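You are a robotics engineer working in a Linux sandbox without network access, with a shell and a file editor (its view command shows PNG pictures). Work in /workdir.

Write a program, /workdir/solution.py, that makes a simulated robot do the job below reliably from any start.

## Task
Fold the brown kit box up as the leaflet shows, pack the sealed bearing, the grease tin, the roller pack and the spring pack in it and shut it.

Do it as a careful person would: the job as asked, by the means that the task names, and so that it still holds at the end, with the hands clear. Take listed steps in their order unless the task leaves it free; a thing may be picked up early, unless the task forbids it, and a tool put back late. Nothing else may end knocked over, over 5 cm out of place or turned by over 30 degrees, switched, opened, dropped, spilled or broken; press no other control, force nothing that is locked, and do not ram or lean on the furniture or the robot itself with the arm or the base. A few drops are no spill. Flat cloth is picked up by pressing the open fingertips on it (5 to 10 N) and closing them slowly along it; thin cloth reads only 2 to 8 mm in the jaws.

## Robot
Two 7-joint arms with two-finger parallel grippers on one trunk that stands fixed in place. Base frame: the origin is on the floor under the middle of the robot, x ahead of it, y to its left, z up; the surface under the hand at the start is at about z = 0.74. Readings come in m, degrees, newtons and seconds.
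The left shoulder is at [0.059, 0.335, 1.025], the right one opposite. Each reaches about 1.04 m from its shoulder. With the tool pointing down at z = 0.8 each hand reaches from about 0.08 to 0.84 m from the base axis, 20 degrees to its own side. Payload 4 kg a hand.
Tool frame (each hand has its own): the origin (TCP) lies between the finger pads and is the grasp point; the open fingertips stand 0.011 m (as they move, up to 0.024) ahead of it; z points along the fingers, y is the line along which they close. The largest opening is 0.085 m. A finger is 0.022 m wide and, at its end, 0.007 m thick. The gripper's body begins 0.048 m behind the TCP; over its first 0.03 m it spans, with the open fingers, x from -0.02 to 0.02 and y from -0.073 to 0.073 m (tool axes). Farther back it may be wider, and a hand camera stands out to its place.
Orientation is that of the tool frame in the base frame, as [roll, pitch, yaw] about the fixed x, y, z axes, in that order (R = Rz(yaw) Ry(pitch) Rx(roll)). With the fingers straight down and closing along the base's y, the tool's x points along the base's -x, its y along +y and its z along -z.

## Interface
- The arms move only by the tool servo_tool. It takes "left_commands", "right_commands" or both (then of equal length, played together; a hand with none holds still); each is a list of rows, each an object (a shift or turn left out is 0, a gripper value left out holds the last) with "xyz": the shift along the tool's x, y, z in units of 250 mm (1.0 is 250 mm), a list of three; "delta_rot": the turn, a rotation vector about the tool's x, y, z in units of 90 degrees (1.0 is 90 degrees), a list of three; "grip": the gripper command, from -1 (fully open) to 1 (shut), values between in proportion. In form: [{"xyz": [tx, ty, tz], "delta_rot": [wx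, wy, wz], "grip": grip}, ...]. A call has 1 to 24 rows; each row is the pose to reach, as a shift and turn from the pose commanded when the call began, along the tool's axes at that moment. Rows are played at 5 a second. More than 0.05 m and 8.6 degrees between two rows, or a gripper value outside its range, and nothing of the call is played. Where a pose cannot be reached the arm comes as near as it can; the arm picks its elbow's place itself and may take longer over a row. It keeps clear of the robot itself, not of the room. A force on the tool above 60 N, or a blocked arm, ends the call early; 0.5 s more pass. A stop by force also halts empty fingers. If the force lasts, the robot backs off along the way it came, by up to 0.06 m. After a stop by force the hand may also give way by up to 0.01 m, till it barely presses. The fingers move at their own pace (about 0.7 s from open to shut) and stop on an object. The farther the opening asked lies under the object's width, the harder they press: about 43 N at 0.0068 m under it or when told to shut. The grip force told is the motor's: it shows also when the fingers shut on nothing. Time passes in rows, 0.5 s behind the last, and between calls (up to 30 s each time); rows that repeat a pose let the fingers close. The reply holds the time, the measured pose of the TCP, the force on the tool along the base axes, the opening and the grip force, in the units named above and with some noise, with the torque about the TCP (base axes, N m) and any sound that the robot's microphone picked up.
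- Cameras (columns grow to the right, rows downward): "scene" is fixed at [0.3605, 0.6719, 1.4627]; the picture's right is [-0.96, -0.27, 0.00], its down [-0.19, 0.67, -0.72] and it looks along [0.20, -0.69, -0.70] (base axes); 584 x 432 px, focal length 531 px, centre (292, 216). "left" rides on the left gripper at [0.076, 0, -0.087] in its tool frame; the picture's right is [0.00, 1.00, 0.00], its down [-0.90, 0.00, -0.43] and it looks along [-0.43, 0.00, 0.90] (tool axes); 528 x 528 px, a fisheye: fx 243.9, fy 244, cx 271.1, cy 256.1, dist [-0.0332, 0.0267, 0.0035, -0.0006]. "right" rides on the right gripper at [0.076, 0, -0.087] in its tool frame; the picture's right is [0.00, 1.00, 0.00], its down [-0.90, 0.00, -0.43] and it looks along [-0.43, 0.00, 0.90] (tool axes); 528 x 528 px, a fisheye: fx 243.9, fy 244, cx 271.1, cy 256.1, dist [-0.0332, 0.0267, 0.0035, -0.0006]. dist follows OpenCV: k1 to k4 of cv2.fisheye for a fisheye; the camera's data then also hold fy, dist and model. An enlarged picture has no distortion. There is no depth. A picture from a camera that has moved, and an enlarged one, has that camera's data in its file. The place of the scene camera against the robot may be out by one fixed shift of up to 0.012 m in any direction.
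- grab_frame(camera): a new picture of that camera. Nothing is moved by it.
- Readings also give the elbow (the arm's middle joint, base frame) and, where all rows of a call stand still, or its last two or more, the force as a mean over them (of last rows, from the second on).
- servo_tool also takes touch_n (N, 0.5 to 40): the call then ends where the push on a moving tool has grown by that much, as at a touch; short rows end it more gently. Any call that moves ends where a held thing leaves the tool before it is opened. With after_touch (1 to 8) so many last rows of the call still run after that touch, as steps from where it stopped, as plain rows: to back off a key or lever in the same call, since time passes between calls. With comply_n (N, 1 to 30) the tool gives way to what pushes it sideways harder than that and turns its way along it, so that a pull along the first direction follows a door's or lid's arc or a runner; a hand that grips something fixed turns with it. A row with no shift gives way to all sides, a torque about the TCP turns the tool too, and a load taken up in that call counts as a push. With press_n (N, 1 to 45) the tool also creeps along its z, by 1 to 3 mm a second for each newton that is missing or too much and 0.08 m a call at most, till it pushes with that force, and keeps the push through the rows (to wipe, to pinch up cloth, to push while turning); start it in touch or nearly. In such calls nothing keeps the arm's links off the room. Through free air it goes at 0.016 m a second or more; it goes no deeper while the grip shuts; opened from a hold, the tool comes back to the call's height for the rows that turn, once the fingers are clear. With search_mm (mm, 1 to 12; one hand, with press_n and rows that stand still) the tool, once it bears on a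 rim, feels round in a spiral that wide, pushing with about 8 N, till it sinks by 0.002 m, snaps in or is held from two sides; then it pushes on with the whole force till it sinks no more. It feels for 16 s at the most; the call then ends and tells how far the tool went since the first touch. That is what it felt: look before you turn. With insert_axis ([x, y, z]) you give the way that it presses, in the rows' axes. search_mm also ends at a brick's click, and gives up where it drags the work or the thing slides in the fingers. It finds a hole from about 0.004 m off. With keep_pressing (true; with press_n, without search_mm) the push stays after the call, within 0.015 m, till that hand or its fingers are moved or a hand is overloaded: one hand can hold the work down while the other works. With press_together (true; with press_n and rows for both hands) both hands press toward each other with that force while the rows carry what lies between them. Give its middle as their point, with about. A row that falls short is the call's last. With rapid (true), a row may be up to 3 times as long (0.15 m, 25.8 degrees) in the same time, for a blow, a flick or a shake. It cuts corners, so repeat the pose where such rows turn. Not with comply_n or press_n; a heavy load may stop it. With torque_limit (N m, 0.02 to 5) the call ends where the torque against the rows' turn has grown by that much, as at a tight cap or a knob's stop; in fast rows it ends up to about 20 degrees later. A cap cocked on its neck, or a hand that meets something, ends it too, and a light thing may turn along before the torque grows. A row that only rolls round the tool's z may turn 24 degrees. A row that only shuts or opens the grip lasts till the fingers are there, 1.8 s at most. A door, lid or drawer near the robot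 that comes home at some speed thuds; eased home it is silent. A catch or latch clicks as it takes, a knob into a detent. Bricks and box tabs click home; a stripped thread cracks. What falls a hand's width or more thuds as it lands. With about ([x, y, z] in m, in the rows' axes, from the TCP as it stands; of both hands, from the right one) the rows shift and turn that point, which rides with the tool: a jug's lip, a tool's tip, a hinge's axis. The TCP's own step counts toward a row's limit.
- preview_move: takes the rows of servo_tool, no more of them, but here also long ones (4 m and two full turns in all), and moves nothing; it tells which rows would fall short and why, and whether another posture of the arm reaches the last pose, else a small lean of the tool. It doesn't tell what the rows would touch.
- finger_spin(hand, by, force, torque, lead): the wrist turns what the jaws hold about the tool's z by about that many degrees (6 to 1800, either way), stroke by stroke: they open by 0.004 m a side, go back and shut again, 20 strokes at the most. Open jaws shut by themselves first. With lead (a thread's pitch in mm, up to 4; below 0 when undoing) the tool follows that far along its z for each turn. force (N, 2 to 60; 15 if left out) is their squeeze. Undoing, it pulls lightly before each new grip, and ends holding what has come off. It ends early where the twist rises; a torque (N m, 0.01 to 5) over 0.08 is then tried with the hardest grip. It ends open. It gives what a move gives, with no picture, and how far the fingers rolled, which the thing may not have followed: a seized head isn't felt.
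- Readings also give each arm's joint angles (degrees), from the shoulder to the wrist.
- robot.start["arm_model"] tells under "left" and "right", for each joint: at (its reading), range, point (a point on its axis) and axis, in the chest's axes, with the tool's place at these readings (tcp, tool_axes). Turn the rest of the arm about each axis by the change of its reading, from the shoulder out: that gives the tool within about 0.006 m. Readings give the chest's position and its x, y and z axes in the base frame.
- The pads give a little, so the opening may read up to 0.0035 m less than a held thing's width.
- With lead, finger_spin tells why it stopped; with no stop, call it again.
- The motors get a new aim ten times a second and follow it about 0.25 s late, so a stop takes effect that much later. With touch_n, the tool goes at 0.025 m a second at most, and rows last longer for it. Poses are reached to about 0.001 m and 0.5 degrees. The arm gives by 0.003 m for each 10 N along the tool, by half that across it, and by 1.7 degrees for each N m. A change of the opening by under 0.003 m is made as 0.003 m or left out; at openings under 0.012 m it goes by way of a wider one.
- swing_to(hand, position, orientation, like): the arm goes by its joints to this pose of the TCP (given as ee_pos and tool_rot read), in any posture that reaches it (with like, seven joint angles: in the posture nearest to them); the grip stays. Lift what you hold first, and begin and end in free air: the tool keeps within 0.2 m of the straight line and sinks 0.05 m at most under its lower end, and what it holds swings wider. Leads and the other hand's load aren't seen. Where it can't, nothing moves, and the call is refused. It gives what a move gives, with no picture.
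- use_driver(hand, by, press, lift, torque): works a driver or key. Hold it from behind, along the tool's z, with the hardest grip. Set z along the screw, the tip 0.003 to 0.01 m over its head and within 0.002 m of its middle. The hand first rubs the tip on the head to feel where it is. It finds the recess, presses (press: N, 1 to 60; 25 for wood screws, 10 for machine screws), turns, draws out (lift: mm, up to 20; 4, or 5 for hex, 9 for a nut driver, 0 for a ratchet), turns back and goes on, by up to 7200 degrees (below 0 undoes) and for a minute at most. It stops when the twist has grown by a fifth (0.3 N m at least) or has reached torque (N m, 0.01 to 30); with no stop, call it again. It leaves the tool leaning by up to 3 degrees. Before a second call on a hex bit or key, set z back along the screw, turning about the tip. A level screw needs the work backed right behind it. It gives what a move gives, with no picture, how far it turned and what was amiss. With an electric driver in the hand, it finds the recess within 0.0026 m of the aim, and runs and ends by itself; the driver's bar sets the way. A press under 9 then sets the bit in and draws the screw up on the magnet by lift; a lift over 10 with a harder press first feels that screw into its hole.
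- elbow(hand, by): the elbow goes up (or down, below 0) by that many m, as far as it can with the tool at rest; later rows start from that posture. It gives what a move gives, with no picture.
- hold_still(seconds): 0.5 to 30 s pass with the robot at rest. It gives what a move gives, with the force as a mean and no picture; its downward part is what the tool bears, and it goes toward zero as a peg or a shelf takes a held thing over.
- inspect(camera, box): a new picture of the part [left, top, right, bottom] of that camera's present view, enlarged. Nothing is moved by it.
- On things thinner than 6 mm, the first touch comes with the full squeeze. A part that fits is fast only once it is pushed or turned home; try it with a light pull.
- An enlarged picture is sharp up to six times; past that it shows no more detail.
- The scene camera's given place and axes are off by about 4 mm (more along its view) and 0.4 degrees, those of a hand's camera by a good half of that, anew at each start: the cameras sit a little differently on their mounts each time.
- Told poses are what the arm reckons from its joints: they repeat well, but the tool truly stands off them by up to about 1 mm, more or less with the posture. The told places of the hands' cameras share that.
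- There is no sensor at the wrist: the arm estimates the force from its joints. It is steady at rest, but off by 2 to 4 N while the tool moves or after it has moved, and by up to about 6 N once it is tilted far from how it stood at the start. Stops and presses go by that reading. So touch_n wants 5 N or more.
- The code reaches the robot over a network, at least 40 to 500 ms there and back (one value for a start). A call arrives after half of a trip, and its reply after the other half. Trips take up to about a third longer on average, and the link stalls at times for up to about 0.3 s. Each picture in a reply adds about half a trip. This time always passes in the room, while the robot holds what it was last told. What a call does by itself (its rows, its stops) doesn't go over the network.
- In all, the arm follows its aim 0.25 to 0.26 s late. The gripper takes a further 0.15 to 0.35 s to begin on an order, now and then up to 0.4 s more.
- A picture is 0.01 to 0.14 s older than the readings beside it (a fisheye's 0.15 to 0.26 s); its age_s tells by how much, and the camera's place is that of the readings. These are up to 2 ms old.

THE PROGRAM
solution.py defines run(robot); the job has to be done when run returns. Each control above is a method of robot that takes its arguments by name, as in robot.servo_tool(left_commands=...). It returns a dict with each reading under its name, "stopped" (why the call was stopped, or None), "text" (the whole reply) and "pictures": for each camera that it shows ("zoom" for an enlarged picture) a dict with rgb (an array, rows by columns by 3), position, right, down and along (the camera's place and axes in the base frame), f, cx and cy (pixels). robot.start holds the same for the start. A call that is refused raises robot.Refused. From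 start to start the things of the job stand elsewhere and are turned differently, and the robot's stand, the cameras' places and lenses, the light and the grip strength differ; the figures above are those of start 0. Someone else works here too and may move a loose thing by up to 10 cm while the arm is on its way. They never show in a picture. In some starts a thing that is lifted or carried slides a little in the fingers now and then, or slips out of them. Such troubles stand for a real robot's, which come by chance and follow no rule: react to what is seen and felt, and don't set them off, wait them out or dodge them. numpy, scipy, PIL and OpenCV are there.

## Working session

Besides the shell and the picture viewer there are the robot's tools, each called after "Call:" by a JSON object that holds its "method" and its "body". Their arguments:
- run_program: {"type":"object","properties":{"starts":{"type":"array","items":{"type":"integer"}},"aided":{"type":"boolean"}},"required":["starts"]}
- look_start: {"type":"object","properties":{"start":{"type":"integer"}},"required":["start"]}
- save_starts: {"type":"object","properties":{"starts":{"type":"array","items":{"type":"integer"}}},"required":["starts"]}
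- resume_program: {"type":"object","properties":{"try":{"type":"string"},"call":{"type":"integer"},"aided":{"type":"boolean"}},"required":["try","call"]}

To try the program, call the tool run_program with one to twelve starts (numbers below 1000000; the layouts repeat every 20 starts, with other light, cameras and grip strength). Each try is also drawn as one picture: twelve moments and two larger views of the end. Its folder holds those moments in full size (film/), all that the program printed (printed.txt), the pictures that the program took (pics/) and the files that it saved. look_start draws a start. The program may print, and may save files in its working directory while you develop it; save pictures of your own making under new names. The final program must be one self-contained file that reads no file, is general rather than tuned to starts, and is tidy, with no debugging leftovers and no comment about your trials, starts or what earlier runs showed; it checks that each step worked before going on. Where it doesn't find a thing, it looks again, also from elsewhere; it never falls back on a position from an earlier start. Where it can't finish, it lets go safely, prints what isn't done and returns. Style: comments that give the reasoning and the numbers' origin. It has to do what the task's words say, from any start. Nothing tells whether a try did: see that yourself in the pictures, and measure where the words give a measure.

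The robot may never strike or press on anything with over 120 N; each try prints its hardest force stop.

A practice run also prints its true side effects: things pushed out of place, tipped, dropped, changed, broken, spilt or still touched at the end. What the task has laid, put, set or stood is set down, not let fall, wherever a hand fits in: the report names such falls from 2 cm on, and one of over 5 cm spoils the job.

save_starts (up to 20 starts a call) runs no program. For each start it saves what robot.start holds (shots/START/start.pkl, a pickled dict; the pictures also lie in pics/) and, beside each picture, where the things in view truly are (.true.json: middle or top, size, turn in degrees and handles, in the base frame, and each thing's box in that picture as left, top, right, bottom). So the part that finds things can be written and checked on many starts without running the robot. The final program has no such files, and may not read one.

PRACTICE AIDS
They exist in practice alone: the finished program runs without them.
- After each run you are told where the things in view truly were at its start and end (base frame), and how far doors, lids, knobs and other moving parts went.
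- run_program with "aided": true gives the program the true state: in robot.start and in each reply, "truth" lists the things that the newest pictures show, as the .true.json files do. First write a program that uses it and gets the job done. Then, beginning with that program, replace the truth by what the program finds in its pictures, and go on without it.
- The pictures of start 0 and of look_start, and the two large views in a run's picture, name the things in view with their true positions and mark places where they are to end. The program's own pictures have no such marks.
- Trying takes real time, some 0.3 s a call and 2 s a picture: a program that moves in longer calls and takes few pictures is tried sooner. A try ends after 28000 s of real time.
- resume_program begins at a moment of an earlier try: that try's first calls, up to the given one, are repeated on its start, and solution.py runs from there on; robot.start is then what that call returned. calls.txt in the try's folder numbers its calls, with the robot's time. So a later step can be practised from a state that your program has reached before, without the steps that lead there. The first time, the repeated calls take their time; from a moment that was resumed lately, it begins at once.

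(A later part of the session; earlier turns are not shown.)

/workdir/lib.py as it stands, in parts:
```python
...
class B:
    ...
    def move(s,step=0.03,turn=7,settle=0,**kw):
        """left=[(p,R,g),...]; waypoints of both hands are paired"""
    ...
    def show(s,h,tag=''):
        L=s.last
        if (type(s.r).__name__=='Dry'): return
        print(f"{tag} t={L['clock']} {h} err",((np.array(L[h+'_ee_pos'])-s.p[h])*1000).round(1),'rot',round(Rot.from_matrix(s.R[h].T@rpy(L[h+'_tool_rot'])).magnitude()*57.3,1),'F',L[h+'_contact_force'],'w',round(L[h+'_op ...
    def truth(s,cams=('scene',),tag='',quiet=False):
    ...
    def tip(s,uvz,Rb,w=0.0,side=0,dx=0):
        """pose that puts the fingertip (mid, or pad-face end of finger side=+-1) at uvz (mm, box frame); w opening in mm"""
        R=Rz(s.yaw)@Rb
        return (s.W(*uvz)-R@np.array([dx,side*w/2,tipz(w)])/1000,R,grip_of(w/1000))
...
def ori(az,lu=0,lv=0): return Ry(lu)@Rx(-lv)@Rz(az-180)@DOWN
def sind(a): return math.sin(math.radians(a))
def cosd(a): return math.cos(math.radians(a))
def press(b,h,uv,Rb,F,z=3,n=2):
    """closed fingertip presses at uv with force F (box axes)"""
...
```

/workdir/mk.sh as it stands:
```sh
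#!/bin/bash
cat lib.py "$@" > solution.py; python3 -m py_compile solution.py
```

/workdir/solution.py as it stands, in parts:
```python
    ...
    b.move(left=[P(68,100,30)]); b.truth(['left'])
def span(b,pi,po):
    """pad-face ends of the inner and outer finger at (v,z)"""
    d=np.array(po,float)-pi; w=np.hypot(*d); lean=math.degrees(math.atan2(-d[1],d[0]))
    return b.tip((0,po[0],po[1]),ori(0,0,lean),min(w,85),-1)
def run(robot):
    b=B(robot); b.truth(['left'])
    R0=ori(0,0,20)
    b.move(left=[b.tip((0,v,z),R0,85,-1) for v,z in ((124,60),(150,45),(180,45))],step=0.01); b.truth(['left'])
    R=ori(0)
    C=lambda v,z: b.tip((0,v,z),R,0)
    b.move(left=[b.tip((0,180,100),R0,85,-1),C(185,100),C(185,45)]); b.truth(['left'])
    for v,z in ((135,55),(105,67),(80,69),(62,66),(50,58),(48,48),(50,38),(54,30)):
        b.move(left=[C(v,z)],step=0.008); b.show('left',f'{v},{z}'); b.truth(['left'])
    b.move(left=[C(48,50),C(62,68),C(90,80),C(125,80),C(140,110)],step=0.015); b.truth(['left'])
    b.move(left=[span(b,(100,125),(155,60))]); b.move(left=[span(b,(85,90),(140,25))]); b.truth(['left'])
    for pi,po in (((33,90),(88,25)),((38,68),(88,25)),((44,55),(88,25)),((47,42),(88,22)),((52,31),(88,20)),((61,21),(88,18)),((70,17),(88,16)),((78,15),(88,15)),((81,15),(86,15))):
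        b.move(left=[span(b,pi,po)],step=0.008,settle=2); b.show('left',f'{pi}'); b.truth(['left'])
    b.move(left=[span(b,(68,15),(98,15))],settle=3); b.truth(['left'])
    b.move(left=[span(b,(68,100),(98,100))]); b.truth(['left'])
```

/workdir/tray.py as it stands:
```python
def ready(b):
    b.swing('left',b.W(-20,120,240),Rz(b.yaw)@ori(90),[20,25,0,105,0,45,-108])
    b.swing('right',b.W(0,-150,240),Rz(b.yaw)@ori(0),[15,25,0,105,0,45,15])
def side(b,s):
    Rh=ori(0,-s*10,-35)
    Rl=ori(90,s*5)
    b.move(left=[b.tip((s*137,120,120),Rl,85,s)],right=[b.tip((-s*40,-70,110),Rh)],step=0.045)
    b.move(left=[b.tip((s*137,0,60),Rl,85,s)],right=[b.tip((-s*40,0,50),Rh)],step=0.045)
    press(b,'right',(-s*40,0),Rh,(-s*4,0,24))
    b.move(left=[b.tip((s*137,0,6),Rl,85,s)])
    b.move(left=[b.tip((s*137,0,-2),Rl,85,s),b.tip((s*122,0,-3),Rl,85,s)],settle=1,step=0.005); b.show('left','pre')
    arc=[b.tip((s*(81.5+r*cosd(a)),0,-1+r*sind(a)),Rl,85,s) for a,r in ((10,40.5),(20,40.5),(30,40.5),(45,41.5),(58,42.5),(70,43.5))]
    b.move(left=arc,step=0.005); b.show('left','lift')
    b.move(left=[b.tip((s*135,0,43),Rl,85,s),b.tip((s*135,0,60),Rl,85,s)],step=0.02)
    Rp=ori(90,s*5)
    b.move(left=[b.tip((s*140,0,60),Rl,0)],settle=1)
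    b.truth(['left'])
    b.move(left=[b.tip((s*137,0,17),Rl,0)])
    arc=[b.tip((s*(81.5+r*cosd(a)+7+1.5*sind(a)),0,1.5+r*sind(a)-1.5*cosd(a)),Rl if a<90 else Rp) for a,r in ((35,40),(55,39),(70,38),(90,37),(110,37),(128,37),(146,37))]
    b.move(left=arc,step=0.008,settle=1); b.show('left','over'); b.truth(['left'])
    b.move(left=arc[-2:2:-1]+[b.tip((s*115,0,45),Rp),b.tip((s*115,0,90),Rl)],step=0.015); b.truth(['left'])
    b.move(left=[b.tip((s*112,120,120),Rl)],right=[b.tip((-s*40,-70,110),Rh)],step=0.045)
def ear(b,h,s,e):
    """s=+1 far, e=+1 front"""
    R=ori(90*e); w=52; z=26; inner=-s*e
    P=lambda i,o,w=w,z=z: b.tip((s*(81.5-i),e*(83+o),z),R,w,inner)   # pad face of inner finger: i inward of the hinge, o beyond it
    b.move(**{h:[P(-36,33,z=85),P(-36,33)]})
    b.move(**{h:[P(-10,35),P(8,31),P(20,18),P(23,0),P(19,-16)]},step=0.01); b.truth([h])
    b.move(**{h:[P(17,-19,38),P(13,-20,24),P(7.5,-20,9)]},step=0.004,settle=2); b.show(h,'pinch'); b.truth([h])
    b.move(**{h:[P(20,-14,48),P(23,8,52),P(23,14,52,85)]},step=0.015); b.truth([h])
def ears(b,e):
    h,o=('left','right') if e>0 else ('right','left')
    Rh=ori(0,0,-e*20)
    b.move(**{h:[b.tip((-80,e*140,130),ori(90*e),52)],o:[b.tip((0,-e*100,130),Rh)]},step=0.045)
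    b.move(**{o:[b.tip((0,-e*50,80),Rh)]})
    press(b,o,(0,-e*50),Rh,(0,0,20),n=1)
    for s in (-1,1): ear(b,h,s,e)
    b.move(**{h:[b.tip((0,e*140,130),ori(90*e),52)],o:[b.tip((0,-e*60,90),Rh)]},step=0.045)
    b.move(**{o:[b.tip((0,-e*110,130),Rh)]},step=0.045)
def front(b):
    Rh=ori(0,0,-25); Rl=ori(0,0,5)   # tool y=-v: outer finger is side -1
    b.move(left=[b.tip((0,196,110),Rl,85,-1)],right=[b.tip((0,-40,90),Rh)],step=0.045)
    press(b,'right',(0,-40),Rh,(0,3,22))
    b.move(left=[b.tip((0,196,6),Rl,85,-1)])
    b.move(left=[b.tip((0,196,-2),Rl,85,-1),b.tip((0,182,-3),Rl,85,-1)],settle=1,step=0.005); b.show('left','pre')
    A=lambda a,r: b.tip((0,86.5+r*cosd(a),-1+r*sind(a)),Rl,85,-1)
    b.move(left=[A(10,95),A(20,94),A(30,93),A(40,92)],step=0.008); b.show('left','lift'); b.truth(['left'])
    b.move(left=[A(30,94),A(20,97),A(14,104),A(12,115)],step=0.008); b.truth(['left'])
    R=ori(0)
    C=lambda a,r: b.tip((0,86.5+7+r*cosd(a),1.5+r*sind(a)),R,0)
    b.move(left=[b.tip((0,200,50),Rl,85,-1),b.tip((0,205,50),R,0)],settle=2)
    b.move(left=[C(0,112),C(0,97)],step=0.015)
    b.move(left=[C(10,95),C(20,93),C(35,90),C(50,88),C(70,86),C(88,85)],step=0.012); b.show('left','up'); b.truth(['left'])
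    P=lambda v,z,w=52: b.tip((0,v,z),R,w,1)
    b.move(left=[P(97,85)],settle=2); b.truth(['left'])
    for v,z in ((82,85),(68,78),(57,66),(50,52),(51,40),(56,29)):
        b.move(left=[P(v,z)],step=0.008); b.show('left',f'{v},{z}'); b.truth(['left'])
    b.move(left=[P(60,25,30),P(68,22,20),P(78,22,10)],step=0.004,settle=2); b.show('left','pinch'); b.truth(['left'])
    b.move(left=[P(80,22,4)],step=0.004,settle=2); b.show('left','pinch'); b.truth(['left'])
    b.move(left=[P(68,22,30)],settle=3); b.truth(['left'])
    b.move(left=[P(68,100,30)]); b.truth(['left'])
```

Call:
{"method": "resume_program", "body": {"try": "014_start10", "call": 119, "aided": true}}

```text
start 10: the program crashed; ended at 195 s after 20 calls; force stops 1, the hardest at 61 N; side effects: kit box is still touched; kit box inner is still touched; picture: runs/016_start10/film.png
truly, at the start (base frame, m): brown kit box middle [0.488, 0.03, 0.741], turned -170.0 degrees; sealed bearing middle [0.623, 0.344, 0.749], turned -6.0 degrees; brown kit box inside top [0.489, 0.029, 0.743], turned -170.0 degrees; grease tin middle [0.513, 0.323, 0.75], turned -162.0 degrees; roller pack middle [0.538, -0.351, 0.751], turned 155.0 degrees; spring pack middle [0.738, -0.27, 0.751], turned -7.0 degrees; brown kit box inner wall middle [0.459, 0.194, 0.741], turned to 0.0 degrees (shut 90.0, open 0.0); brown kit box wall top middle [0.464, 0.167, 0.741], turned to -0.0 degrees (shut 90.0, open 0.0); brown kit box front wall middle [0.469, 0.14, 0.741], turned to -0.0 degrees (shut 90.0, open 0.0); brown kit box left front ear middle [0.573, 0.16, 0.741], turned to -0.0 degrees (shut 90.0, open 0.0); brown kit box right front ear middle [0.364, 0.122, 0.741], turned to -0.0 degrees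 (shut 90.0, open 0.0); brown kit box right back ear middle [0.404, -0.097, 0.741], turned to 0.0 degrees (shut 90.0, open 0.0); brown kit box right lid wing middle [0.433, -0.204, 0.741], turned to 0.0 degrees (shut 90.0, open 0.0); brown kit box back wall middle [0.508, -0.079, 0.741], turned to -0.0 degrees (shut 90.0, open 0.0); brown kit box lid middle [0.527, -0.183, 0.741], turned to 0.0 degrees (shut 90.0, open 0.0); brown kit box left side middle [0.593, 0.049, 0.741], turned to 0.0 degrees (shut 90.0, open 0.0)
truly, at the end (base frame, m): brown kit box middle [0.49, 0.026, 0.741], turned -170.0 degrees; sealed bearing middle [0.623, 0.344, 0.749], turned -6.0 degrees; brown kit box inside top [0.49, 0.024, 0.743], turned -170.0 degrees; grease tin middle [0.513, 0.323, 0.75], turned -162.0 degrees; roller pack middle [0.538, -0.351, 0.751], turned 155.0 degrees; spring pack middle [0.738, -0.27, 0.751], turned -7.0 degrees; brown kit box inner wall middle [0.48, 0.079, 0.8], turned to 61.4 degrees (shut 90.0, open 0.0); brown kit box wall top middle [0.476, 0.104, 0.793], turned to 14.2 degrees (shut 90.0, open 0.0); brown kit box front wall middle [0.475, 0.108, 0.766], turned to 97.2 degrees (shut 90.0, open 0.0); brown kit box back wall middle [0.51, -0.084, 0.742], turned to 0.1 degrees (shut 90.0, open 0.0); brown kit box left back ear middle [0.566, -0.044, 0.773], turned to 91.6 degrees (shut 90.0, open 0.0); brown kit box right back ear middle [0.444, -0.066, 0.772], turned to 91.5 degrees (shut 90.0, open 0.0); brown kit box left front ear middle [0.541, 0.105, 0.772], turned to 119.1 degrees (shut 90.0, open 0.0); brown kit box right front ear middle [0.414, 0.079, 0.772], turned to 125.4 degrees (shut 90.0, open 0.0); brown kit box left side middle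 [0.577, 0.042, 0.765], turned to 73.5 degrees (shut 90.0, open 0.0); brown kit box right side middle [0.403, 0.01, 0.765], turned to 74.3 degrees (shut 90.0, open 0.0)
truly, parts that move: brown kit box inner wall turns from 90 (shut) to 0 (open) degrees: 0 at the start, 0 to 74.7 on the way, 61.4 at the end; brown kit box wall top turns from 90 (shut) to 0 (open) degrees: -0 at the start, -0.1 to 18.5 on the way, 14.2 at the end; brown kit box front wall turns from 90 (shut) to 0 (open) degrees: -0 at the start, -0 to 97.7 on the way, 97.2 at the end; brown kit box left front ear turns from 90 (shut) to 0 (open) degrees: -0 at the start, -0 to 119.1 on the way, 119.1 at the end; brown kit box right front ear turns from 90 (shut) to 0 (open) degrees: -0 at the start, -0 to 125.4 on the way, 125.4 at the end; brown kit box right back ear turns from 90 (shut) to 0 (open) degrees: 0 at the start, 0 to 91.5 on the way, 91.5 at the end; brown kit box right lid wing turns from 90 (shut) to 0 (open) degrees: 0 at the start, 0 to 0 on the way, 0 at the end; brown kit box back wall turns from 90 (shut) to 0 (open) degrees: -0 at the start, -0 to 0.2 on the way, 0.1 at the end
  T  ([0.49, 0.026], 10.2, 0) F=50 I=72 Lb=92 Lf=91 Ls=69 Rb=92 Rf=91 Rs=70 T=10
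  T  ([0.49, 0.026], 10.2, 0) F=22 I=41 Lb=92 Lf=91 Ls=69 Rb=92 Rf=91 Rs=70
  T  ([0.49, 0.026], 10.2, 0) F=16 I=39 Lb=92 Lf=91 Ls=69 Rb=92 Rf=91 Rs=70
135,55 t=184.8 left err [-0.2 -0.5  0.6] rot 0.3 F [-1.7, 3.7, 2.6] w 0.0
  T  ([0.49, 0.026], 10.2, 0) F=28 I=75 Lb=92 Lf=91 Ls=69 Rb=92 Rf=91 Rs=70 T=9
105,67 t=186.6 left err [-0.2  0.3 -0.1] rot 0.2 F [2.0, 3.2, 1.1] w 0.0
  T  ([0.49, 0.026], 10.2, 0) F=55 I=71 Lb=92 Lf=91 Ls=69 Rb=92 Rf=91 Rs=70 T=10
80,69 t=188.2 left err [-0.5 -1.   0.3] rot 0.2 F [0.4, 3.2, 2.9] w 0.0
  T  ([0.49, 0.026], 10.2, 0) F=78 I=66 Lb=92 Lf=91 Ls=69 Rb=92 Rf=91 Rs=70 T=8
62,66 t=189.7 left err [-0.4 -0.3 -0. ] rot 0.2 F [-0.5, 2.2, 2.5] w 0.0
  T  ([0.49, 0.026], 10.2, 0) F=94 I=62 Lb=92 Lf=108 Ls=70 Rb=92 Rf=107 Rs=71 T=7
50,58 t=190.9 left err [-1.1  5.9  5. ] rot 0.7 F [-4.9, 12.5, 14.3] w 0.0
  T  ([0.49, 0.026], 10.2, 0) F=97 I=57 Lb=92 Lf=115 Ls=72 Rb=92 Rf=114 Rs=73 T=12
48,48 t=192.2 left err [-1.1  6.6 13.6] rot 0.8 F [-9.3, 15.5, 29.2] w 0.0
  T  ([0.49, 0.026], 10.2, 0) F=98 I=57 Lb=92 Lf=117 Ls=73 Rb=92 Rf=116 Rs=73 T=15
50,38 t=193.4 left err [-0.8  4.2 22.3] rot 0.6 F [-12.7, 16.2, 44.8] w 0.0
  T  ([0.49, 0.026], 10.2, 0) F=97 I=56 Lb=92 Lf=119 Ls=74 Rb=92 Rf=118 Rs=74 T=18
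STOP stopped in row 2 (left hand): the force on the tool passed its limit at 61 N (the readings are from after the stop); the commanded pose is now the measured one
Traceback (most recent call last):
  File "solution.py", line 212, in run
    b.move(left=[C(v,z)],step=0.008); b.show('left',f'{v},{z}'); b.truth(['left'])
    ~~~~~~^^^^^^^^^^^^^^^^^^^^^^^^^^
  File "solution.py", line 63, in move
    if 'touch_n' not in kw: raise RuntimeError('stopped')
                            ^^^^^^^^^^^^^^^^^^^^^^^^^^^^^
RuntimeError: stopped
```

```bash
cd /workdir
head -30 runs/012_start10/calls.txt | tr '\n' ';'; head -14 runs/012_start10/printed.txt
cat > e1.py <<'E'
def run(robot):
    b=B(robot); b.truth(['left','scene'])
    ready(b); b.truth(['left'])
    s=-1
    Rh=ori(0,-s*10,-35)
    Rl=ori(90,s*3)
    b.move(left=[b.tip((s*137,120,120),Rl,85,s)],right=[b.tip((-s*40,-70,110),Rh)],step=0.045)
    b.move(left=[b.tip((s*137,0,60),Rl,85,s)],right=[b.tip((-s*40,0,50),Rh)],step=0.045)
    press(b,'right',(-s*40,0),Rh,(-s*4,0,24))
    b.move(left=[b.tip((s*137,0,6),Rl,85,s)])
    b.move(left=[b.tip((s*137,0,-2),Rl,85,s),b.tip((s*122,0,-3),Rl,85,s)],settle=1,step=0.005); b.show('left','pre')
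    arc=[b.tip((s*(81.5+r*cosd(a)),0,-1+r*sind(a)),Rl,85,s) for a,r in ((10,40.5),(20,40.5),(30,40.5),(45,41.5),(58,42.5),(70,43.5))]
    b.move(left=arc,step=0.005); b.show('left','lift')
    b.move(left=[b.tip((s*135,0,43),Rl,85,s),b.tip((s*135,0,60),Rl,85,s)],step=0.02)
    b.move(left=[b.tip((s*140,0,60),Rl,0)],settle=1)
    b.truth(['left'])
    b.move(left=[b.tip((s*137,0,17),Rl,0)])
    A=lambda a,r=37: b.tip((s*(81.5+r*cosd(a)+7+1.5*sind(a)),0,1.5+r*sind(a)-1.5*cosd(a)),Rl)
    b.move(left=[A(35,40),A(55,39),A(70,38),A(90),A(110),A(128)],step=0.008,settle=1); b.show('left','over'); b.truth(['left'])
    for a in (140,150,158,166,174,182):
        b.move(left=[A(a)],step=0.005,settle=1); b.show('left',f'{a}'); b.truth(['left'])
        if b.last['left_contact_force'][2]>30: break
    b.move(left=[A(150),A(128),A(110),A(90),b.tip((s*115,0,45),Rl),b.tip((s*115,0,90),Rl)],step=0.015); b.truth(['left'])
E
./mk.sh tray.py e1.py
```

```text
1 0.1 s grab_frame;2 14.5 s swing_to;3 22.9 s swing_to;4 24.7 s servo_tool;5 26.7 s servo_tool;6 28.1 s servo_tool;7 29.8 s servo_tool;8 31.2 s servo_tool;9 32.5 s servo_tool;10 33.5 s servo_tool;11 35.5 s servo_tool;12 38.8 s servo_tool;13 40.7 s servo_tool;14 42.5 s servo_tool;15 42.6 s grab_frame;16 43.7 s servo_tool;17 47.6 s servo_tool;18 47.7 s grab_frame;19 50.0 s servo_tool;20 50.1 s grab_frame;21 51.8 s servo_tool;22 54.3 s servo_tool;23 56.3 s servo_tool;24 57.7 s servo_tool;25 59.4 s servo_tool;26 60.8 s servo_tool;27 62.0 s servo_tool;28 63.8 s servo_tool;29 65.8 s servo_tool;30 69.1 s servo_tool;  T  ([0.488, 0.03], 10.2, 0) 
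swing t=14.5 left err [ 0.2  0.5 -0.4] rot 0.4 F [0.2, -0.1, -1.2] w 85.1 q [  28   20    3   95   -1   66 -124]
swing t=22.9 right err [-0.1 -0.7 -0.4] rot 0.4 F [-0.3, 1.8, 0.9] w 85.1 q [ 30  29   9  80  -4  71 -11]
press t=32.5 right err [ 6.4  2.7 14.1] rot 1.6 F [4.4, -0.5, 22.1] w 0.0
pre t=35.5 left err [-7.1 -0.9  2. ] rot 1.1 F [-10.1, -0.8, 7.9] w 85.6
lift t=38.8 left err [-5.9 -0.9  2.8] rot 1.2 F [-8.7, 0.2, 9.4] w 85.6
  T  ([0.488, 0.03], 10.2, 0) Rs=28
over t=47.6 left err [-1.8 -0.6  3. ] rot 0.1 F [-1.9, 0.8, 3.9] w 0.0
  T  ([0.488, 0.03], 10.2, 0) Rb=-2 Rf=-2 Rs=136
  T  ([0.488, 0.03], 10.2, 0) Rs=70
press t=62.0 right err [-1.2  2.9 10.6] rot 0.8 F [-3.4, -1.8, 22.8] w 0.0
pre t=65.8 left err [7.6 2.  2.3] rot 0.9 F [12.6, 1.1, 0.9] w 85.6
lift t=69.1 left err [5.7 1.6 3.5] rot 1.0 F [8.9, 3.2, 3.0] w 85.6
  T  ([0.488, 0.031], 10.2, 0) Ls=29 Rs=70
```

Call:
{"method": "run_program", "body": {"starts": [10], "aided": true}}

```text
start 10: the program ran to its end; ended at 58 s after 34 calls; force stops 0; side effects: kit box is still touched; picture: runs/017_start10/film.png
truly, at the start (base frame, m): brown kit box middle [0.488, 0.03, 0.741], turned -170.0 degrees; sealed bearing middle [0.623, 0.344, 0.749], turned -6.0 degrees; brown kit box inside top [0.489, 0.029, 0.743], turned -170.0 degrees; grease tin middle [0.513, 0.323, 0.75], turned -162.0 degrees; roller pack middle [0.538, -0.351, 0.751], turned 155.0 degrees; spring pack middle [0.738, -0.27, 0.751], turned -7.0 degrees; brown kit box inner wall middle [0.459, 0.194, 0.741], turned to 0.0 degrees (shut 90.0, open 0.0); brown kit box wall top middle [0.464, 0.167, 0.741], turned to -0.0 degrees (shut 90.0, open 0.0); brown kit box front wall middle [0.469, 0.14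, 0.741], turned to -0.0 degrees (shut 90.0, open 0.0); brown kit box left front ear middle [0.573, 0.16, 0.741], turned to -0.0 degrees (shut 90.0, open 0.0); brown kit box right front ear middle [0.364, 0.122, 0.741], turned to -0.0 degrees (shut 90.0, open 0.0); brown kit box right back ear middle [0.404, -0.097, 0.741], turned to 0.0 degrees (shut 90.0, open 0.0); brown kit box right lid wing middle [0.433, -0.204, 0.741], turned to 0.0 degrees (shut 90.0, open 0.0); brown kit box back wall middle [0.508, -0.079, 0.741], turned to -0.0 degrees (shut 90.0, open 0.0); brown kit box lid middle [0.527, -0.183, 0.741], turned to 0.0 degrees (shut 90.0, open 0.0); brown kit box left side middle [0.593, 0.049, 0.741], turned to 0.0 degrees (shut 90.0, open 0.0)
truly, at the end (base frame, m): brown kit box middle [0.489, 0.03, 0.741], turned -170.0 degrees; sealed bearing middle [0.623, 0.344, 0.749], turned -6.0 degrees; brown kit box inside top [0.489, 0.029, 0.743], turned -170.0 degrees; grease tin middle [0.513, 0.323, 0.75], turned -162.0 degrees; roller pack middle [0.538, -0.351, 0.751], turned 155.0 degrees; spring pack middle [0.738, -0.27, 0.751], turned -7.0 degrees; brown kit box left side middle [0.593, 0.049, 0.742], turned to 0.1 degrees (shut 90.0, open 0.0); brown kit box right side middle [0.409, 0.016, 0.766], turned to 90.9 degrees (shut 90.0, open 0.0); brown kit box back wall middle [0.508, -0.079, 0.741], turned to 0.1 degrees (shut 90.0, open 0.0); brown kit box left back ear middle [0.612, -0.06, 0.742], turned to 0.1 degrees (shut 90.0, open 0.0); brown kit box front wall middle [0.469, 0.14, 0.742], turned to 0.0 degrees (shut 90.0, open 0.0); brown kit box right back ear middle [0.411, -0.09, 0.766], turned to -37.8 degrees (shut 90.0, open 0.0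); brown kit box right front ear middle [0.372, 0.118, 0.766], turned to -37.8 degrees (shut 90.0, open 0.0); brown kit box left front ear middle [0.573, 0.16, 0.742], turned to 0.0 degrees (shut 90.0, open 0.0); brown kit box wall top middle [0.464, 0.167, 0.742], turned to -0.0 degrees (shut 90.0, open 0.0); brown kit box inner wall middle [0.459, 0.194, 0.742], turned to -0.0 degrees (shut 90.0, open 0.0)
truly, parts that move: brown kit box inner wall turns from 90 (shut) to 0 (open) degrees: 0 at the start, 0 to 0 on the way, -0 at the end; brown kit box wall top turns from 90 (shut) to 0 (open) degrees: -0 at the start, -0 to -0 on the way, -0 at the end; brown kit box front wall turns from 90 (shut) to 0 (open) degrees: -0 at the start, -0 to -0 on the way, 0 at the end; brown kit box left front ear turns from 90 (shut) to 0 (open) degrees: -0 at the start, -0 to -0 on the way, 0 at the end; brown kit box right front ear turns from 90 (shut) to 0 (open) degrees: -0 at the start, -77.8 to -0 on the way, -37.8 at the end; brown kit box right back ear turns from 90 (shut) to 0 (open) degrees: 0 at the start, -77.7 to 0 on the way, -37.8 at the end; brown kit box right lid wing turns from 90 (shut) to 0 (open) degrees: 0 at the start, 0 to 0 on the way, 0 at the end; brown kit box back wall turns from 90 (shut) to 0 (open) degrees: -0 at the start, -0 to 0.1 on the way, 0.1 at the end
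  T  ([0.488, 0.03], 10.2, 0) 
swing t=14.8 left err [-0.1  0.4  0.3] rot 0.3 F [-0.2, 0.5, 0.4] w 85.1 q [  29   20    4   95   -2   66 -124]
swing t=23.1 right err [0.5 0.  0.2] rot 0.3 F [-1.2, 1.4, 1.2] w 85.1 q [ 30  29   8  80  -4  71 -11]
  T  ([0.488, 0.03], 10.2, 0) 
press t=32.3 right err [ 5.6  3.  14.1] rot 1.4 F [3.4, 0.3, 22.1] w 0.0
pre t=35.3 left err [-7.  -1.9  2.2] rot 0.9 F [-8.2, -0.7, 5.9] w 85.6
lift t=38.6 left err [-6.4 -1.5  2.6] rot 1.1 F [-7.6, -0.2, 7.8] w 85.6
  T  ([0.489, 0.031], 10.2, 0) Rs=28
over t=46.2 left err [1.8 0.6 4.7] rot 0.4 F [0.5, 2.1, 6.9] w 0.0
  T  ([0.489, 0.03], 10.2, 0) Rs=124
140 t=47.7 left err [-0.8 -0.5  2.1] rot 0.2 F [1.2, 0.1, 2.8] w 0.0
  T  ([0.489, 0.03], 10.2, 0) Rs=134
150 t=49.1 left err [-2.  -0.6  4.5] rot 0.1 F [-2.2, 0.9, 7.4] w 0.0
  T  ([0.489, 0.03], 10.2, 0) Rb=-8 Rf=-8 Rs=139
158 t=50.6 left err [-1.9 -0.9  6.4] rot 0.1 F [-3.7, 3.5, 9.8] w 0.0
  T  ([0.489, 0.03], 10.2, 0) Rb=-19 Rf=-19 Rs=144
166 t=52.0 left err [-1.9 -0.6  8.9] rot 0.1 F [-5.7, 3.7, 15.0] w 0.0
  T  ([0.489, 0.03], 10.2, 0) Rb=-32 Rf=-32 Rs=148
174 t=53.5 left err [-0.2 -0.5  8. ] rot 0.2 F [-3.5, 3.8, 12.8] w 0.0
  T  ([0.489, 0.03], 10.2, 0) Rb=-70 Rf=-70 Rs=159
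182 t=54.9 left err [ 0.1 -0.5 11.7] rot 0.4 F [-5.6, 6.6, 20.8] w 0.0
  T  ([0.489, 0.03], 10.2, 0) Rb=-78 Rf=-78 Rs=161
  T  ([0.489, 0.03], 10.2, 0) Rb=-38 Rf=-38 Rs=91
```

```bash
cd /workdir
python3 - <<'E'
s=open('tray.py').read()
i=s.index('def side'); j=s.index('def ears'); k=s.index('def front')
new='''def side(b,s):
    Rh=ori(0,-s*10,-35)
    Rl=ori(90,s*3)
    b.move(left=[b.tip((s*137,120,120),Rl,85,s)],right=[b.tip((-s*40,-70,110),Rh)],step=0.045)
    b.move(left=[b.tip((s*137,0,60),Rl,85,s)],right=[b.tip((-s*40,0,50),Rh)],step=0.045)
    press(b,'right',(-s*40,0),Rh,(-s*4,0,24))
    b.move(left=[b.tip((s*137,0,6),Rl,85,s)])
    b.move(left=[b.tip((s*137,0,-2),Rl,85,s),b.tip((s*121,0,-3),Rl,85,s)],settle=1,step=0.005); b.show('left','pre')
    arc=[b.tip((s*(81.5+r*cosd(a)),0,-1+r*sind(a)),Rl,85,s) for a,r in ((10,40),(20,40),(30,40.5),(45,41.5),(58,42.5),(70,43.5))]
    b.move(left=arc,step=0.005); b.show('left','lift')
    b.move(left=[b.tip((s*135,0,43),Rl,85,s),b.tip((s*135,0,60),Rl,85,s)],step=0.02)
    b.move(left=[b.tip((s*140,0,60),Rl,0)],settle=1)
    b.truth(['left'])
    b.move(left=[b.tip((s*137,0,15),Rl,0)])
    A=lambda a,r=37: b.tip((s*(81.5+r*cosd(a)+7+1.5*sind(a)),0,1.5+r*sind(a)-1.5*cosd(a)),Rl)
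    b.move(left=[A(35,40),A(55,39),A(70,38),A(90),A(110),A(128),A(145),A(160),A(177)],step=0.007,settle=1); b.show('left','over'); b.truth(['left'])
    b.move(left=[A(150),A(128),A(110),A(90),b.tip((s*105,0,42),Rl),b.tip((s*105,0,90),Rl)],step=0.015); b.truth(['left'])
    b.move(left=[b.tip((s*105,120,120),Rl)],right=[b.tip((-s*40,-70,110),Rh)],step=0.045)
def ear(b,h,s,e):
    """s=+1 far, e=+1 front"""
    R=ori(90*e); w=44; z=26; inner=-s*e
    P=lambda i,o,w=w,z=z: b.tip((s*(81.5-i),e*(83+o),z),R,w,inner)   # pad face of inner finger: i inward of the hinge, o beyond it
    b.move(**{h:[P(-42,14,z=85),P(-42,14)]})
    b.move(**{h:[P(-25,30),P(-6,40),P(14,36),P(27,20),P(29,0),P(22,-18)]},step=0.01); b.truth([h])
    b.move(**{h:[P(17,-21,30),P(12,-22,19),P(7.5,-22,9)]},step=0.004,settle=2); b.show(h,'pinch'); b.truth([h])
    b.move(**{h:[P(22,-16,40),P(29,2,44),P(27,22,44),P(27,22,44,85)]},step=0.015); b.truth([h])
'''
front='''def span(b,pi,po):
    """pad-face ends of the inner and outer finger at (v,z)"""
    d=np.array(po,float)-pi; w=np.hypot(*d); lean=math.degrees(math.atan2(-d[1],d[0]))
    return b.tip((0,po[0],po[1]),ori(0,0,lean),min(w,85),-1)
def front_lift(b):
    Rh=ori(0,0,-25); Rl=ori(0,0,3)   # tool y=-v: outer finger is side -1
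    b.move(left=[b.tip((0,196,110),Rl,85,-1)],right=[b.tip((0,-40,90),Rh)],step=0.045)
    press(b,'right',(0,-40),Rh,(0,3,24))
    b.move(left=[b.tip((0,196,6),Rl,85,-1)])
    b.move(left=[b.tip((0,196,-2),Rl,85,-1),b.tip((0,180,-3),Rl,85,-1)],settle=1,step=0.005); b.show('left','pre')
    L=lambda v,z: b.tip((0,v,z),Rl,85,-1)
    for v,z in ((179,8),(177,16),(173,24),(166,32),(156,40),(145,48)):
        b.move(left=[L(v,z)],step=0.004); b.show('left',f'{v},{z}'); b.truth(['left'])
    b.move(left=[L(185,42),L(185,90)],step=0.012); b.truth(['left'])
def front_over(b):
    R=ori(0)
    C=lambda v,z: b.tip((0,v,z),R,0)
    b.move(left=[C(197,90)],settle=2); b.move(left=[C(197,18)])
    for v,z in ((170,30),(140,48),(105,67),(80,69),(62,66),(52,58),(49,48),(50,38),(54,30)):
        b.move(left=[C(v,z)],step=0.008); b.show('left',f'{v},{z}'); b.truth(['left'])
        if b.last['left_contact_force'][2]>25: break
    b.move(left=[C(48,50),C(62,68),C(90,80),C(125,80),C(140,110)],step=0.015); b.truth(['left'])
def front_roll(b):
    b.move(left=[span(b,(100,125),(155,60))]); b.move(left=[span(b,(85,90),(140,25))]); b.truth(['left'])
    for pi,po in (((33,90),(88,25)),((38,68),(88,25)),((44,55),(88,25)),((47,42),(88,22)),((52,31),(88,20)),((61,21),(88,18)),((70,17),(88,16)),((78,15),(88,15)),((81,15),(86,15))):
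        b.move(left=[span(b,pi,po)],step=0.008,settle=2); b.show('left',f'{pi}'); b.truth(['left'])
        if b.last['left_contact_force'][2]>30: return
    b.move(left=[span(b,(68,15),(98,15))],settle=3); b.truth(['left'])
    b.move(left=[span(b,(68,100),(98,100))]); b.truth(['left'])
'''
open('tray.py','w').write(s[:i]+new+s[j:k]+front)
E
cat > e1.py <<'E'
def run(robot):
    b=B(robot); b.truth(['left','scene'])
    ready(b); b.truth(['left'])
    side(b,-1); side(b,1)
    ears(b,1)
    b.move(left=[b.tip((0,110,130),ori(0,0,20))])
    b.move(right=[b.tip((0,-140,130),ori(-90),44)])
    ears(b,-1)
    front_lift(b); front_over(b); front_roll(b)
E
git log 2>/dev/null | head -1; sed -n 18,200p runs/012_start10/printed.txt | head -0; ls runs/012_start10; ./mk.sh tray.py e1.py; python3 dry.py 10
```

```text
calls.txt
film
film.png
pics
printed.txt
solution.py
10 t 200 calls 153 
```

```bash
cd /workdir && sed -n '/^def run/,$p' runs/012_start10/solution.py
```

```text
def run(robot):
    b=B(robot); b.truth()
    ready(b)
    side(b,-1); side(b,1)
    ears(b,1); ears(b,-1)
    b.truth(['left','right'])
    front(b)
```

Call:
{"method": "run_program", "body": {"starts": [10], "aided": true}}

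```text
start 10: the program crashed; ended at 237 s after 150 calls; force stops 0; side effects: kit box is still touched; kit box inner is still touched; picture: runs/018_start10/film.png
truly, at the start (base frame, m): brown kit box middle [0.488, 0.03, 0.741], turned -170.0 degrees; sealed bearing middle [0.623, 0.344, 0.749], turned -6.0 degrees; brown kit box inside top [0.489, 0.029, 0.743], turned -170.0 degrees; grease tin middle [0.513, 0.323, 0.75], turned -162.0 degrees; roller pack middle [0.538, -0.351, 0.751], turned 155.0 degrees; spring pack middle [0.738, -0.27, 0.751], turned -7.0 degrees; brown kit box inner wall middle [0.459, 0.194, 0.741], turned to 0.0 degrees (shut 90.0, open 0.0); brown kit box wall top middle [0.464, 0.167, 0.741], turned to -0.0 degrees (shut 90.0, open 0.0); brown kit box front wall middle [0.469, 0.14, 0.741], turned to -0.0 degrees (shut 90.0, open 0.0); brown kit box left front ear middle [0.573, 0.16, 0.741], turned to -0.0 degrees (shut 90.0, open 0.0); brown kit box right front ear middle [0.364, 0.122, 0.741], turned to -0.0 degrees (shut 90.0, open 0.0); brown kit box right back ear middle [0.404, -0.097, 0.741], turned to 0.0 degrees (shut 90.0, open 0.0); brown kit box right lid wing middle [0.433, -0.204, 0.741], turned to 0.0 degrees (shut 90.0, open 0.0); brown kit box back wall middle [0.508, -0.079, 0.741], turned to -0.0 degrees (shut 90.0, open 0.0); brown kit box lid middle [0.527, -0.183, 0.741], turned to 0.0 degrees (shut 90.0, open 0.0); brown kit box left side middle [0.593, 0.049, 0.741], turned to 0.0 degrees (shut 90.0, open 0.0)
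truly, at the end (base frame, m): brown kit box middle [0.49, 0.028, 0.741], turned -170.0 degrees; sealed bearing middle [0.623, 0.344, 0.749], turned -6.0 degrees; brown kit box inside top [0.49, 0.026, 0.743], turned -170.0 degrees; grease tin middle [0.513, 0.323, 0.75], turned -162.0 degrees; roller pack middle [0.538, -0.351, 0.751], turned 155.0 degrees; spring pack middle [0.738, -0.27, 0.751], turned -7.0 degrees; brown kit box inner wall middle [0.472, 0.127, 0.815], turned to 42.5 degrees (shut 90.0, open 0.0); brown kit box wall top middle [0.471, 0.134, 0.789], turned to 3.9 degrees (shut 90.0, open 0.0); brown kit box back wall middle [0.51, -0.082, 0.742], turned to 0.2 degrees (shut 90.0, open 0.0); brown kit box right back ear middle [0.446, -0.064, 0.771], turned to 91.1 degrees (shut 90.0, open 0.0); brown kit box left back ear middle [0.564, -0.039, 0.772], turned to 99.0 degrees (shut 90.0, open 0.0); brown kit box front wall middle [0.473, 0.123, 0.764], turned to 65.3 degrees (shut 90.0, open 0.0); brown kit box right front ear middle [0.419, 0.098, 0.771], turned to 91.8 degrees (shut 90.0, open 0.0); brown kit box left front ear middle [0.533, 0.119, 0.772], turned to 91.7 degrees (shut 90.0, open 0.0); brown kit box right side middle [0.405, 0.012, 0.766], turned to 78.6 degrees (shut 90.0, open 0.0); brown kit box left side middle [0.576, 0.043, 0.765], turned to 76.4 degrees (shut 90.0, open 0.0)
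truly, parts that move: brown kit box inner wall turns from 90 (shut) to 0 (open) degrees: 0 at the start, 0 to 80.2 on the way, 42.5 at the end; brown kit box wall top turns from 90 (shut) to 0 (open) degrees: -0 at the start, -0 to 16.4 on the way, 3.9 at the end; brown kit box front wall turns from 90 (shut) to 0 (open) degrees: -0 at the start, -0.1 to 91.8 on the way, 65.3 at the end; brown kit box left front ear turns from 90 (shut) to 0 (open) degrees: -0 at the start, -24.4 to 170.9 on the way, 91.7 at the end; brown kit box right front ear turns from 90 (shut) to 0 (open) degrees: -0 at the start, -38.2 to 170.4 on the way, 91.8 at the end; brown kit box right back ear turns from 90 (shut) to 0 (open) degrees: 0 at the start, -38.2 to 169.4 on the way, 91.1 at the end; brown kit box right lid wing turns from 90 (shut) to 0 (open) degrees: 0 at the start, 0 to 0 on the way, 0 at the end; brown kit box back wall turns from 90 (shut) to 0 (open) degrees: -0 at the start, -0 to 0.2 on the way, 0.2 at the end
97 Ls=79 Rb=91 Rf=98 Rs=79 T=14
  T  ([0.49, 0.028], 10.2, 0) F=50 I=43 Lb=99 Lf=92 Ls=76 Rb=91 Rf=92 Rs=79 T=4
  T  ([0.49, 0.028], 10.2, 0) F=50 I=43 Lb=99 Lf=92 Ls=76 Rb=91 Rf=92 Rs=79 T=4
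(33, 90) t=210.6 left err [0.  0.8 0.6] rot 0.5 F [1.2, 3.6, 0.7] w 85.1
  T  ([0.49, 0.028], 10.2, 0) F=85 I=43 Lb=99 Lf=92 Ls=76 Rb=91 Rf=92 Rs=79 T=4
(38, 68) t=212.3 left err [-0.5  0.5  0.6] rot 0.2 F [-0.3, 3.3, 0.9] w 66.9
  T  ([0.49, 0.028], 10.2, 0) F=86 I=43 Lb=99 Lf=92 Ls=76 Rb=91 Rf=92 Rs=79 T=4
(44, 55) t=214.3 left err [-0.8  3.2 -0.9] rot 0.8 F [-0.9, 6.5, -1.2] w 56.8
  T  ([0.49, 0.028], 10.2, 0) F=76 I=53 Lb=99 Lf=92 Ls=76 Rb=91 Rf=92 Rs=79 T=3
(47, 42) t=216.0 left err [-0.9  5.1  0. ] rot 1.0 F [-1.1, 9.5, 0.3] w 49.5
  T  ([0.49, 0.028], 10.2, 0) F=71 I=58 Lb=99 Lf=92 Ls=76 Rb=91 Rf=92 Rs=79 T=4
(52, 31) t=217.6 left err [-0.9  6.1  2.1] rot 1.4 F [-1.6, 10.5, 3.4] w 45.1
  T  ([0.49, 0.028], 10.2, 0) F=74 I=65 Lb=99 Lf=92 Ls=76 Rb=91 Rf=92 Rs=79
(61, 21) t=219.4 left err [0.1 1.2 5.1] rot 0.6 F [-1.0, 2.8, 8.1] w 44.4
  T  ([0.49, 0.028], 10.2, 0) F=83 I=65 Lb=99 Lf=92 Ls=76 Rb=91 Rf=92 Rs=79
(70, 17) t=220.8 left err [ 0.3 -0.3  6.5] rot 0.2 F [-0.4, 2.4, 11.4] w 44.4
  T  ([0.49, 0.028], 10.2, 0) F=81 I=67 Lb=99 Lf=92 Ls=76 Rb=91 Rf=92 Rs=79 T=4
(78, 15) t=222.3 left err [ 0.7 -0.4  6.3] rot 0.2 F [-0.4, 1.9, 9.6] w 44.0
  T  ([0.49, 0.028], 10.2, 0) F=78 I=69 Lb=99 Lf=92 Ls=76 Rb=91 Rf=92 Rs=79 T=8
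(81, 15) t=228.5 left err [ 1.  -0.6  5.9] rot 0.4 F [0.0, 1.6, 10.3] w 44.4
  T  ([0.49, 0.028], 10.2, 0) F=78 I=70 Lb=99 Lf=92 Ls=76 Rb=91 Rf=92 Rs=79 T=8
  T  ([0.49, 0.028], 10.2, 0) F=77 I=72 Lb=99 Lf=92 Ls=76 Rb=91 Rf=92 Rs=79 T=8
STOP stopped in row 3 (left hand): the held thing left the tool; the commanded pose is now the measured one
Traceback (most recent call last):
  File "solution.py", line 214, in run
    front_lift(b); front_over(b); front_roll(b)
                                  ~~~~~~~~~~^^^
  File "solution.py", line 205, in front_roll
    b.move(left=[span(b,(68,100),(98,100))]); b.truth(['left'])
    ~~~~~~^^^^^^^^^^^^^^^^^^^^^^^^^^^^^^^^^^
  File "solution.py", line 63, in move
    if 'touch_n' not in kw: raise RuntimeError('stopped')
                            ^^^^^^^^^^^^^^^^^^^^^^^^^^^^^
RuntimeError: stopped
```

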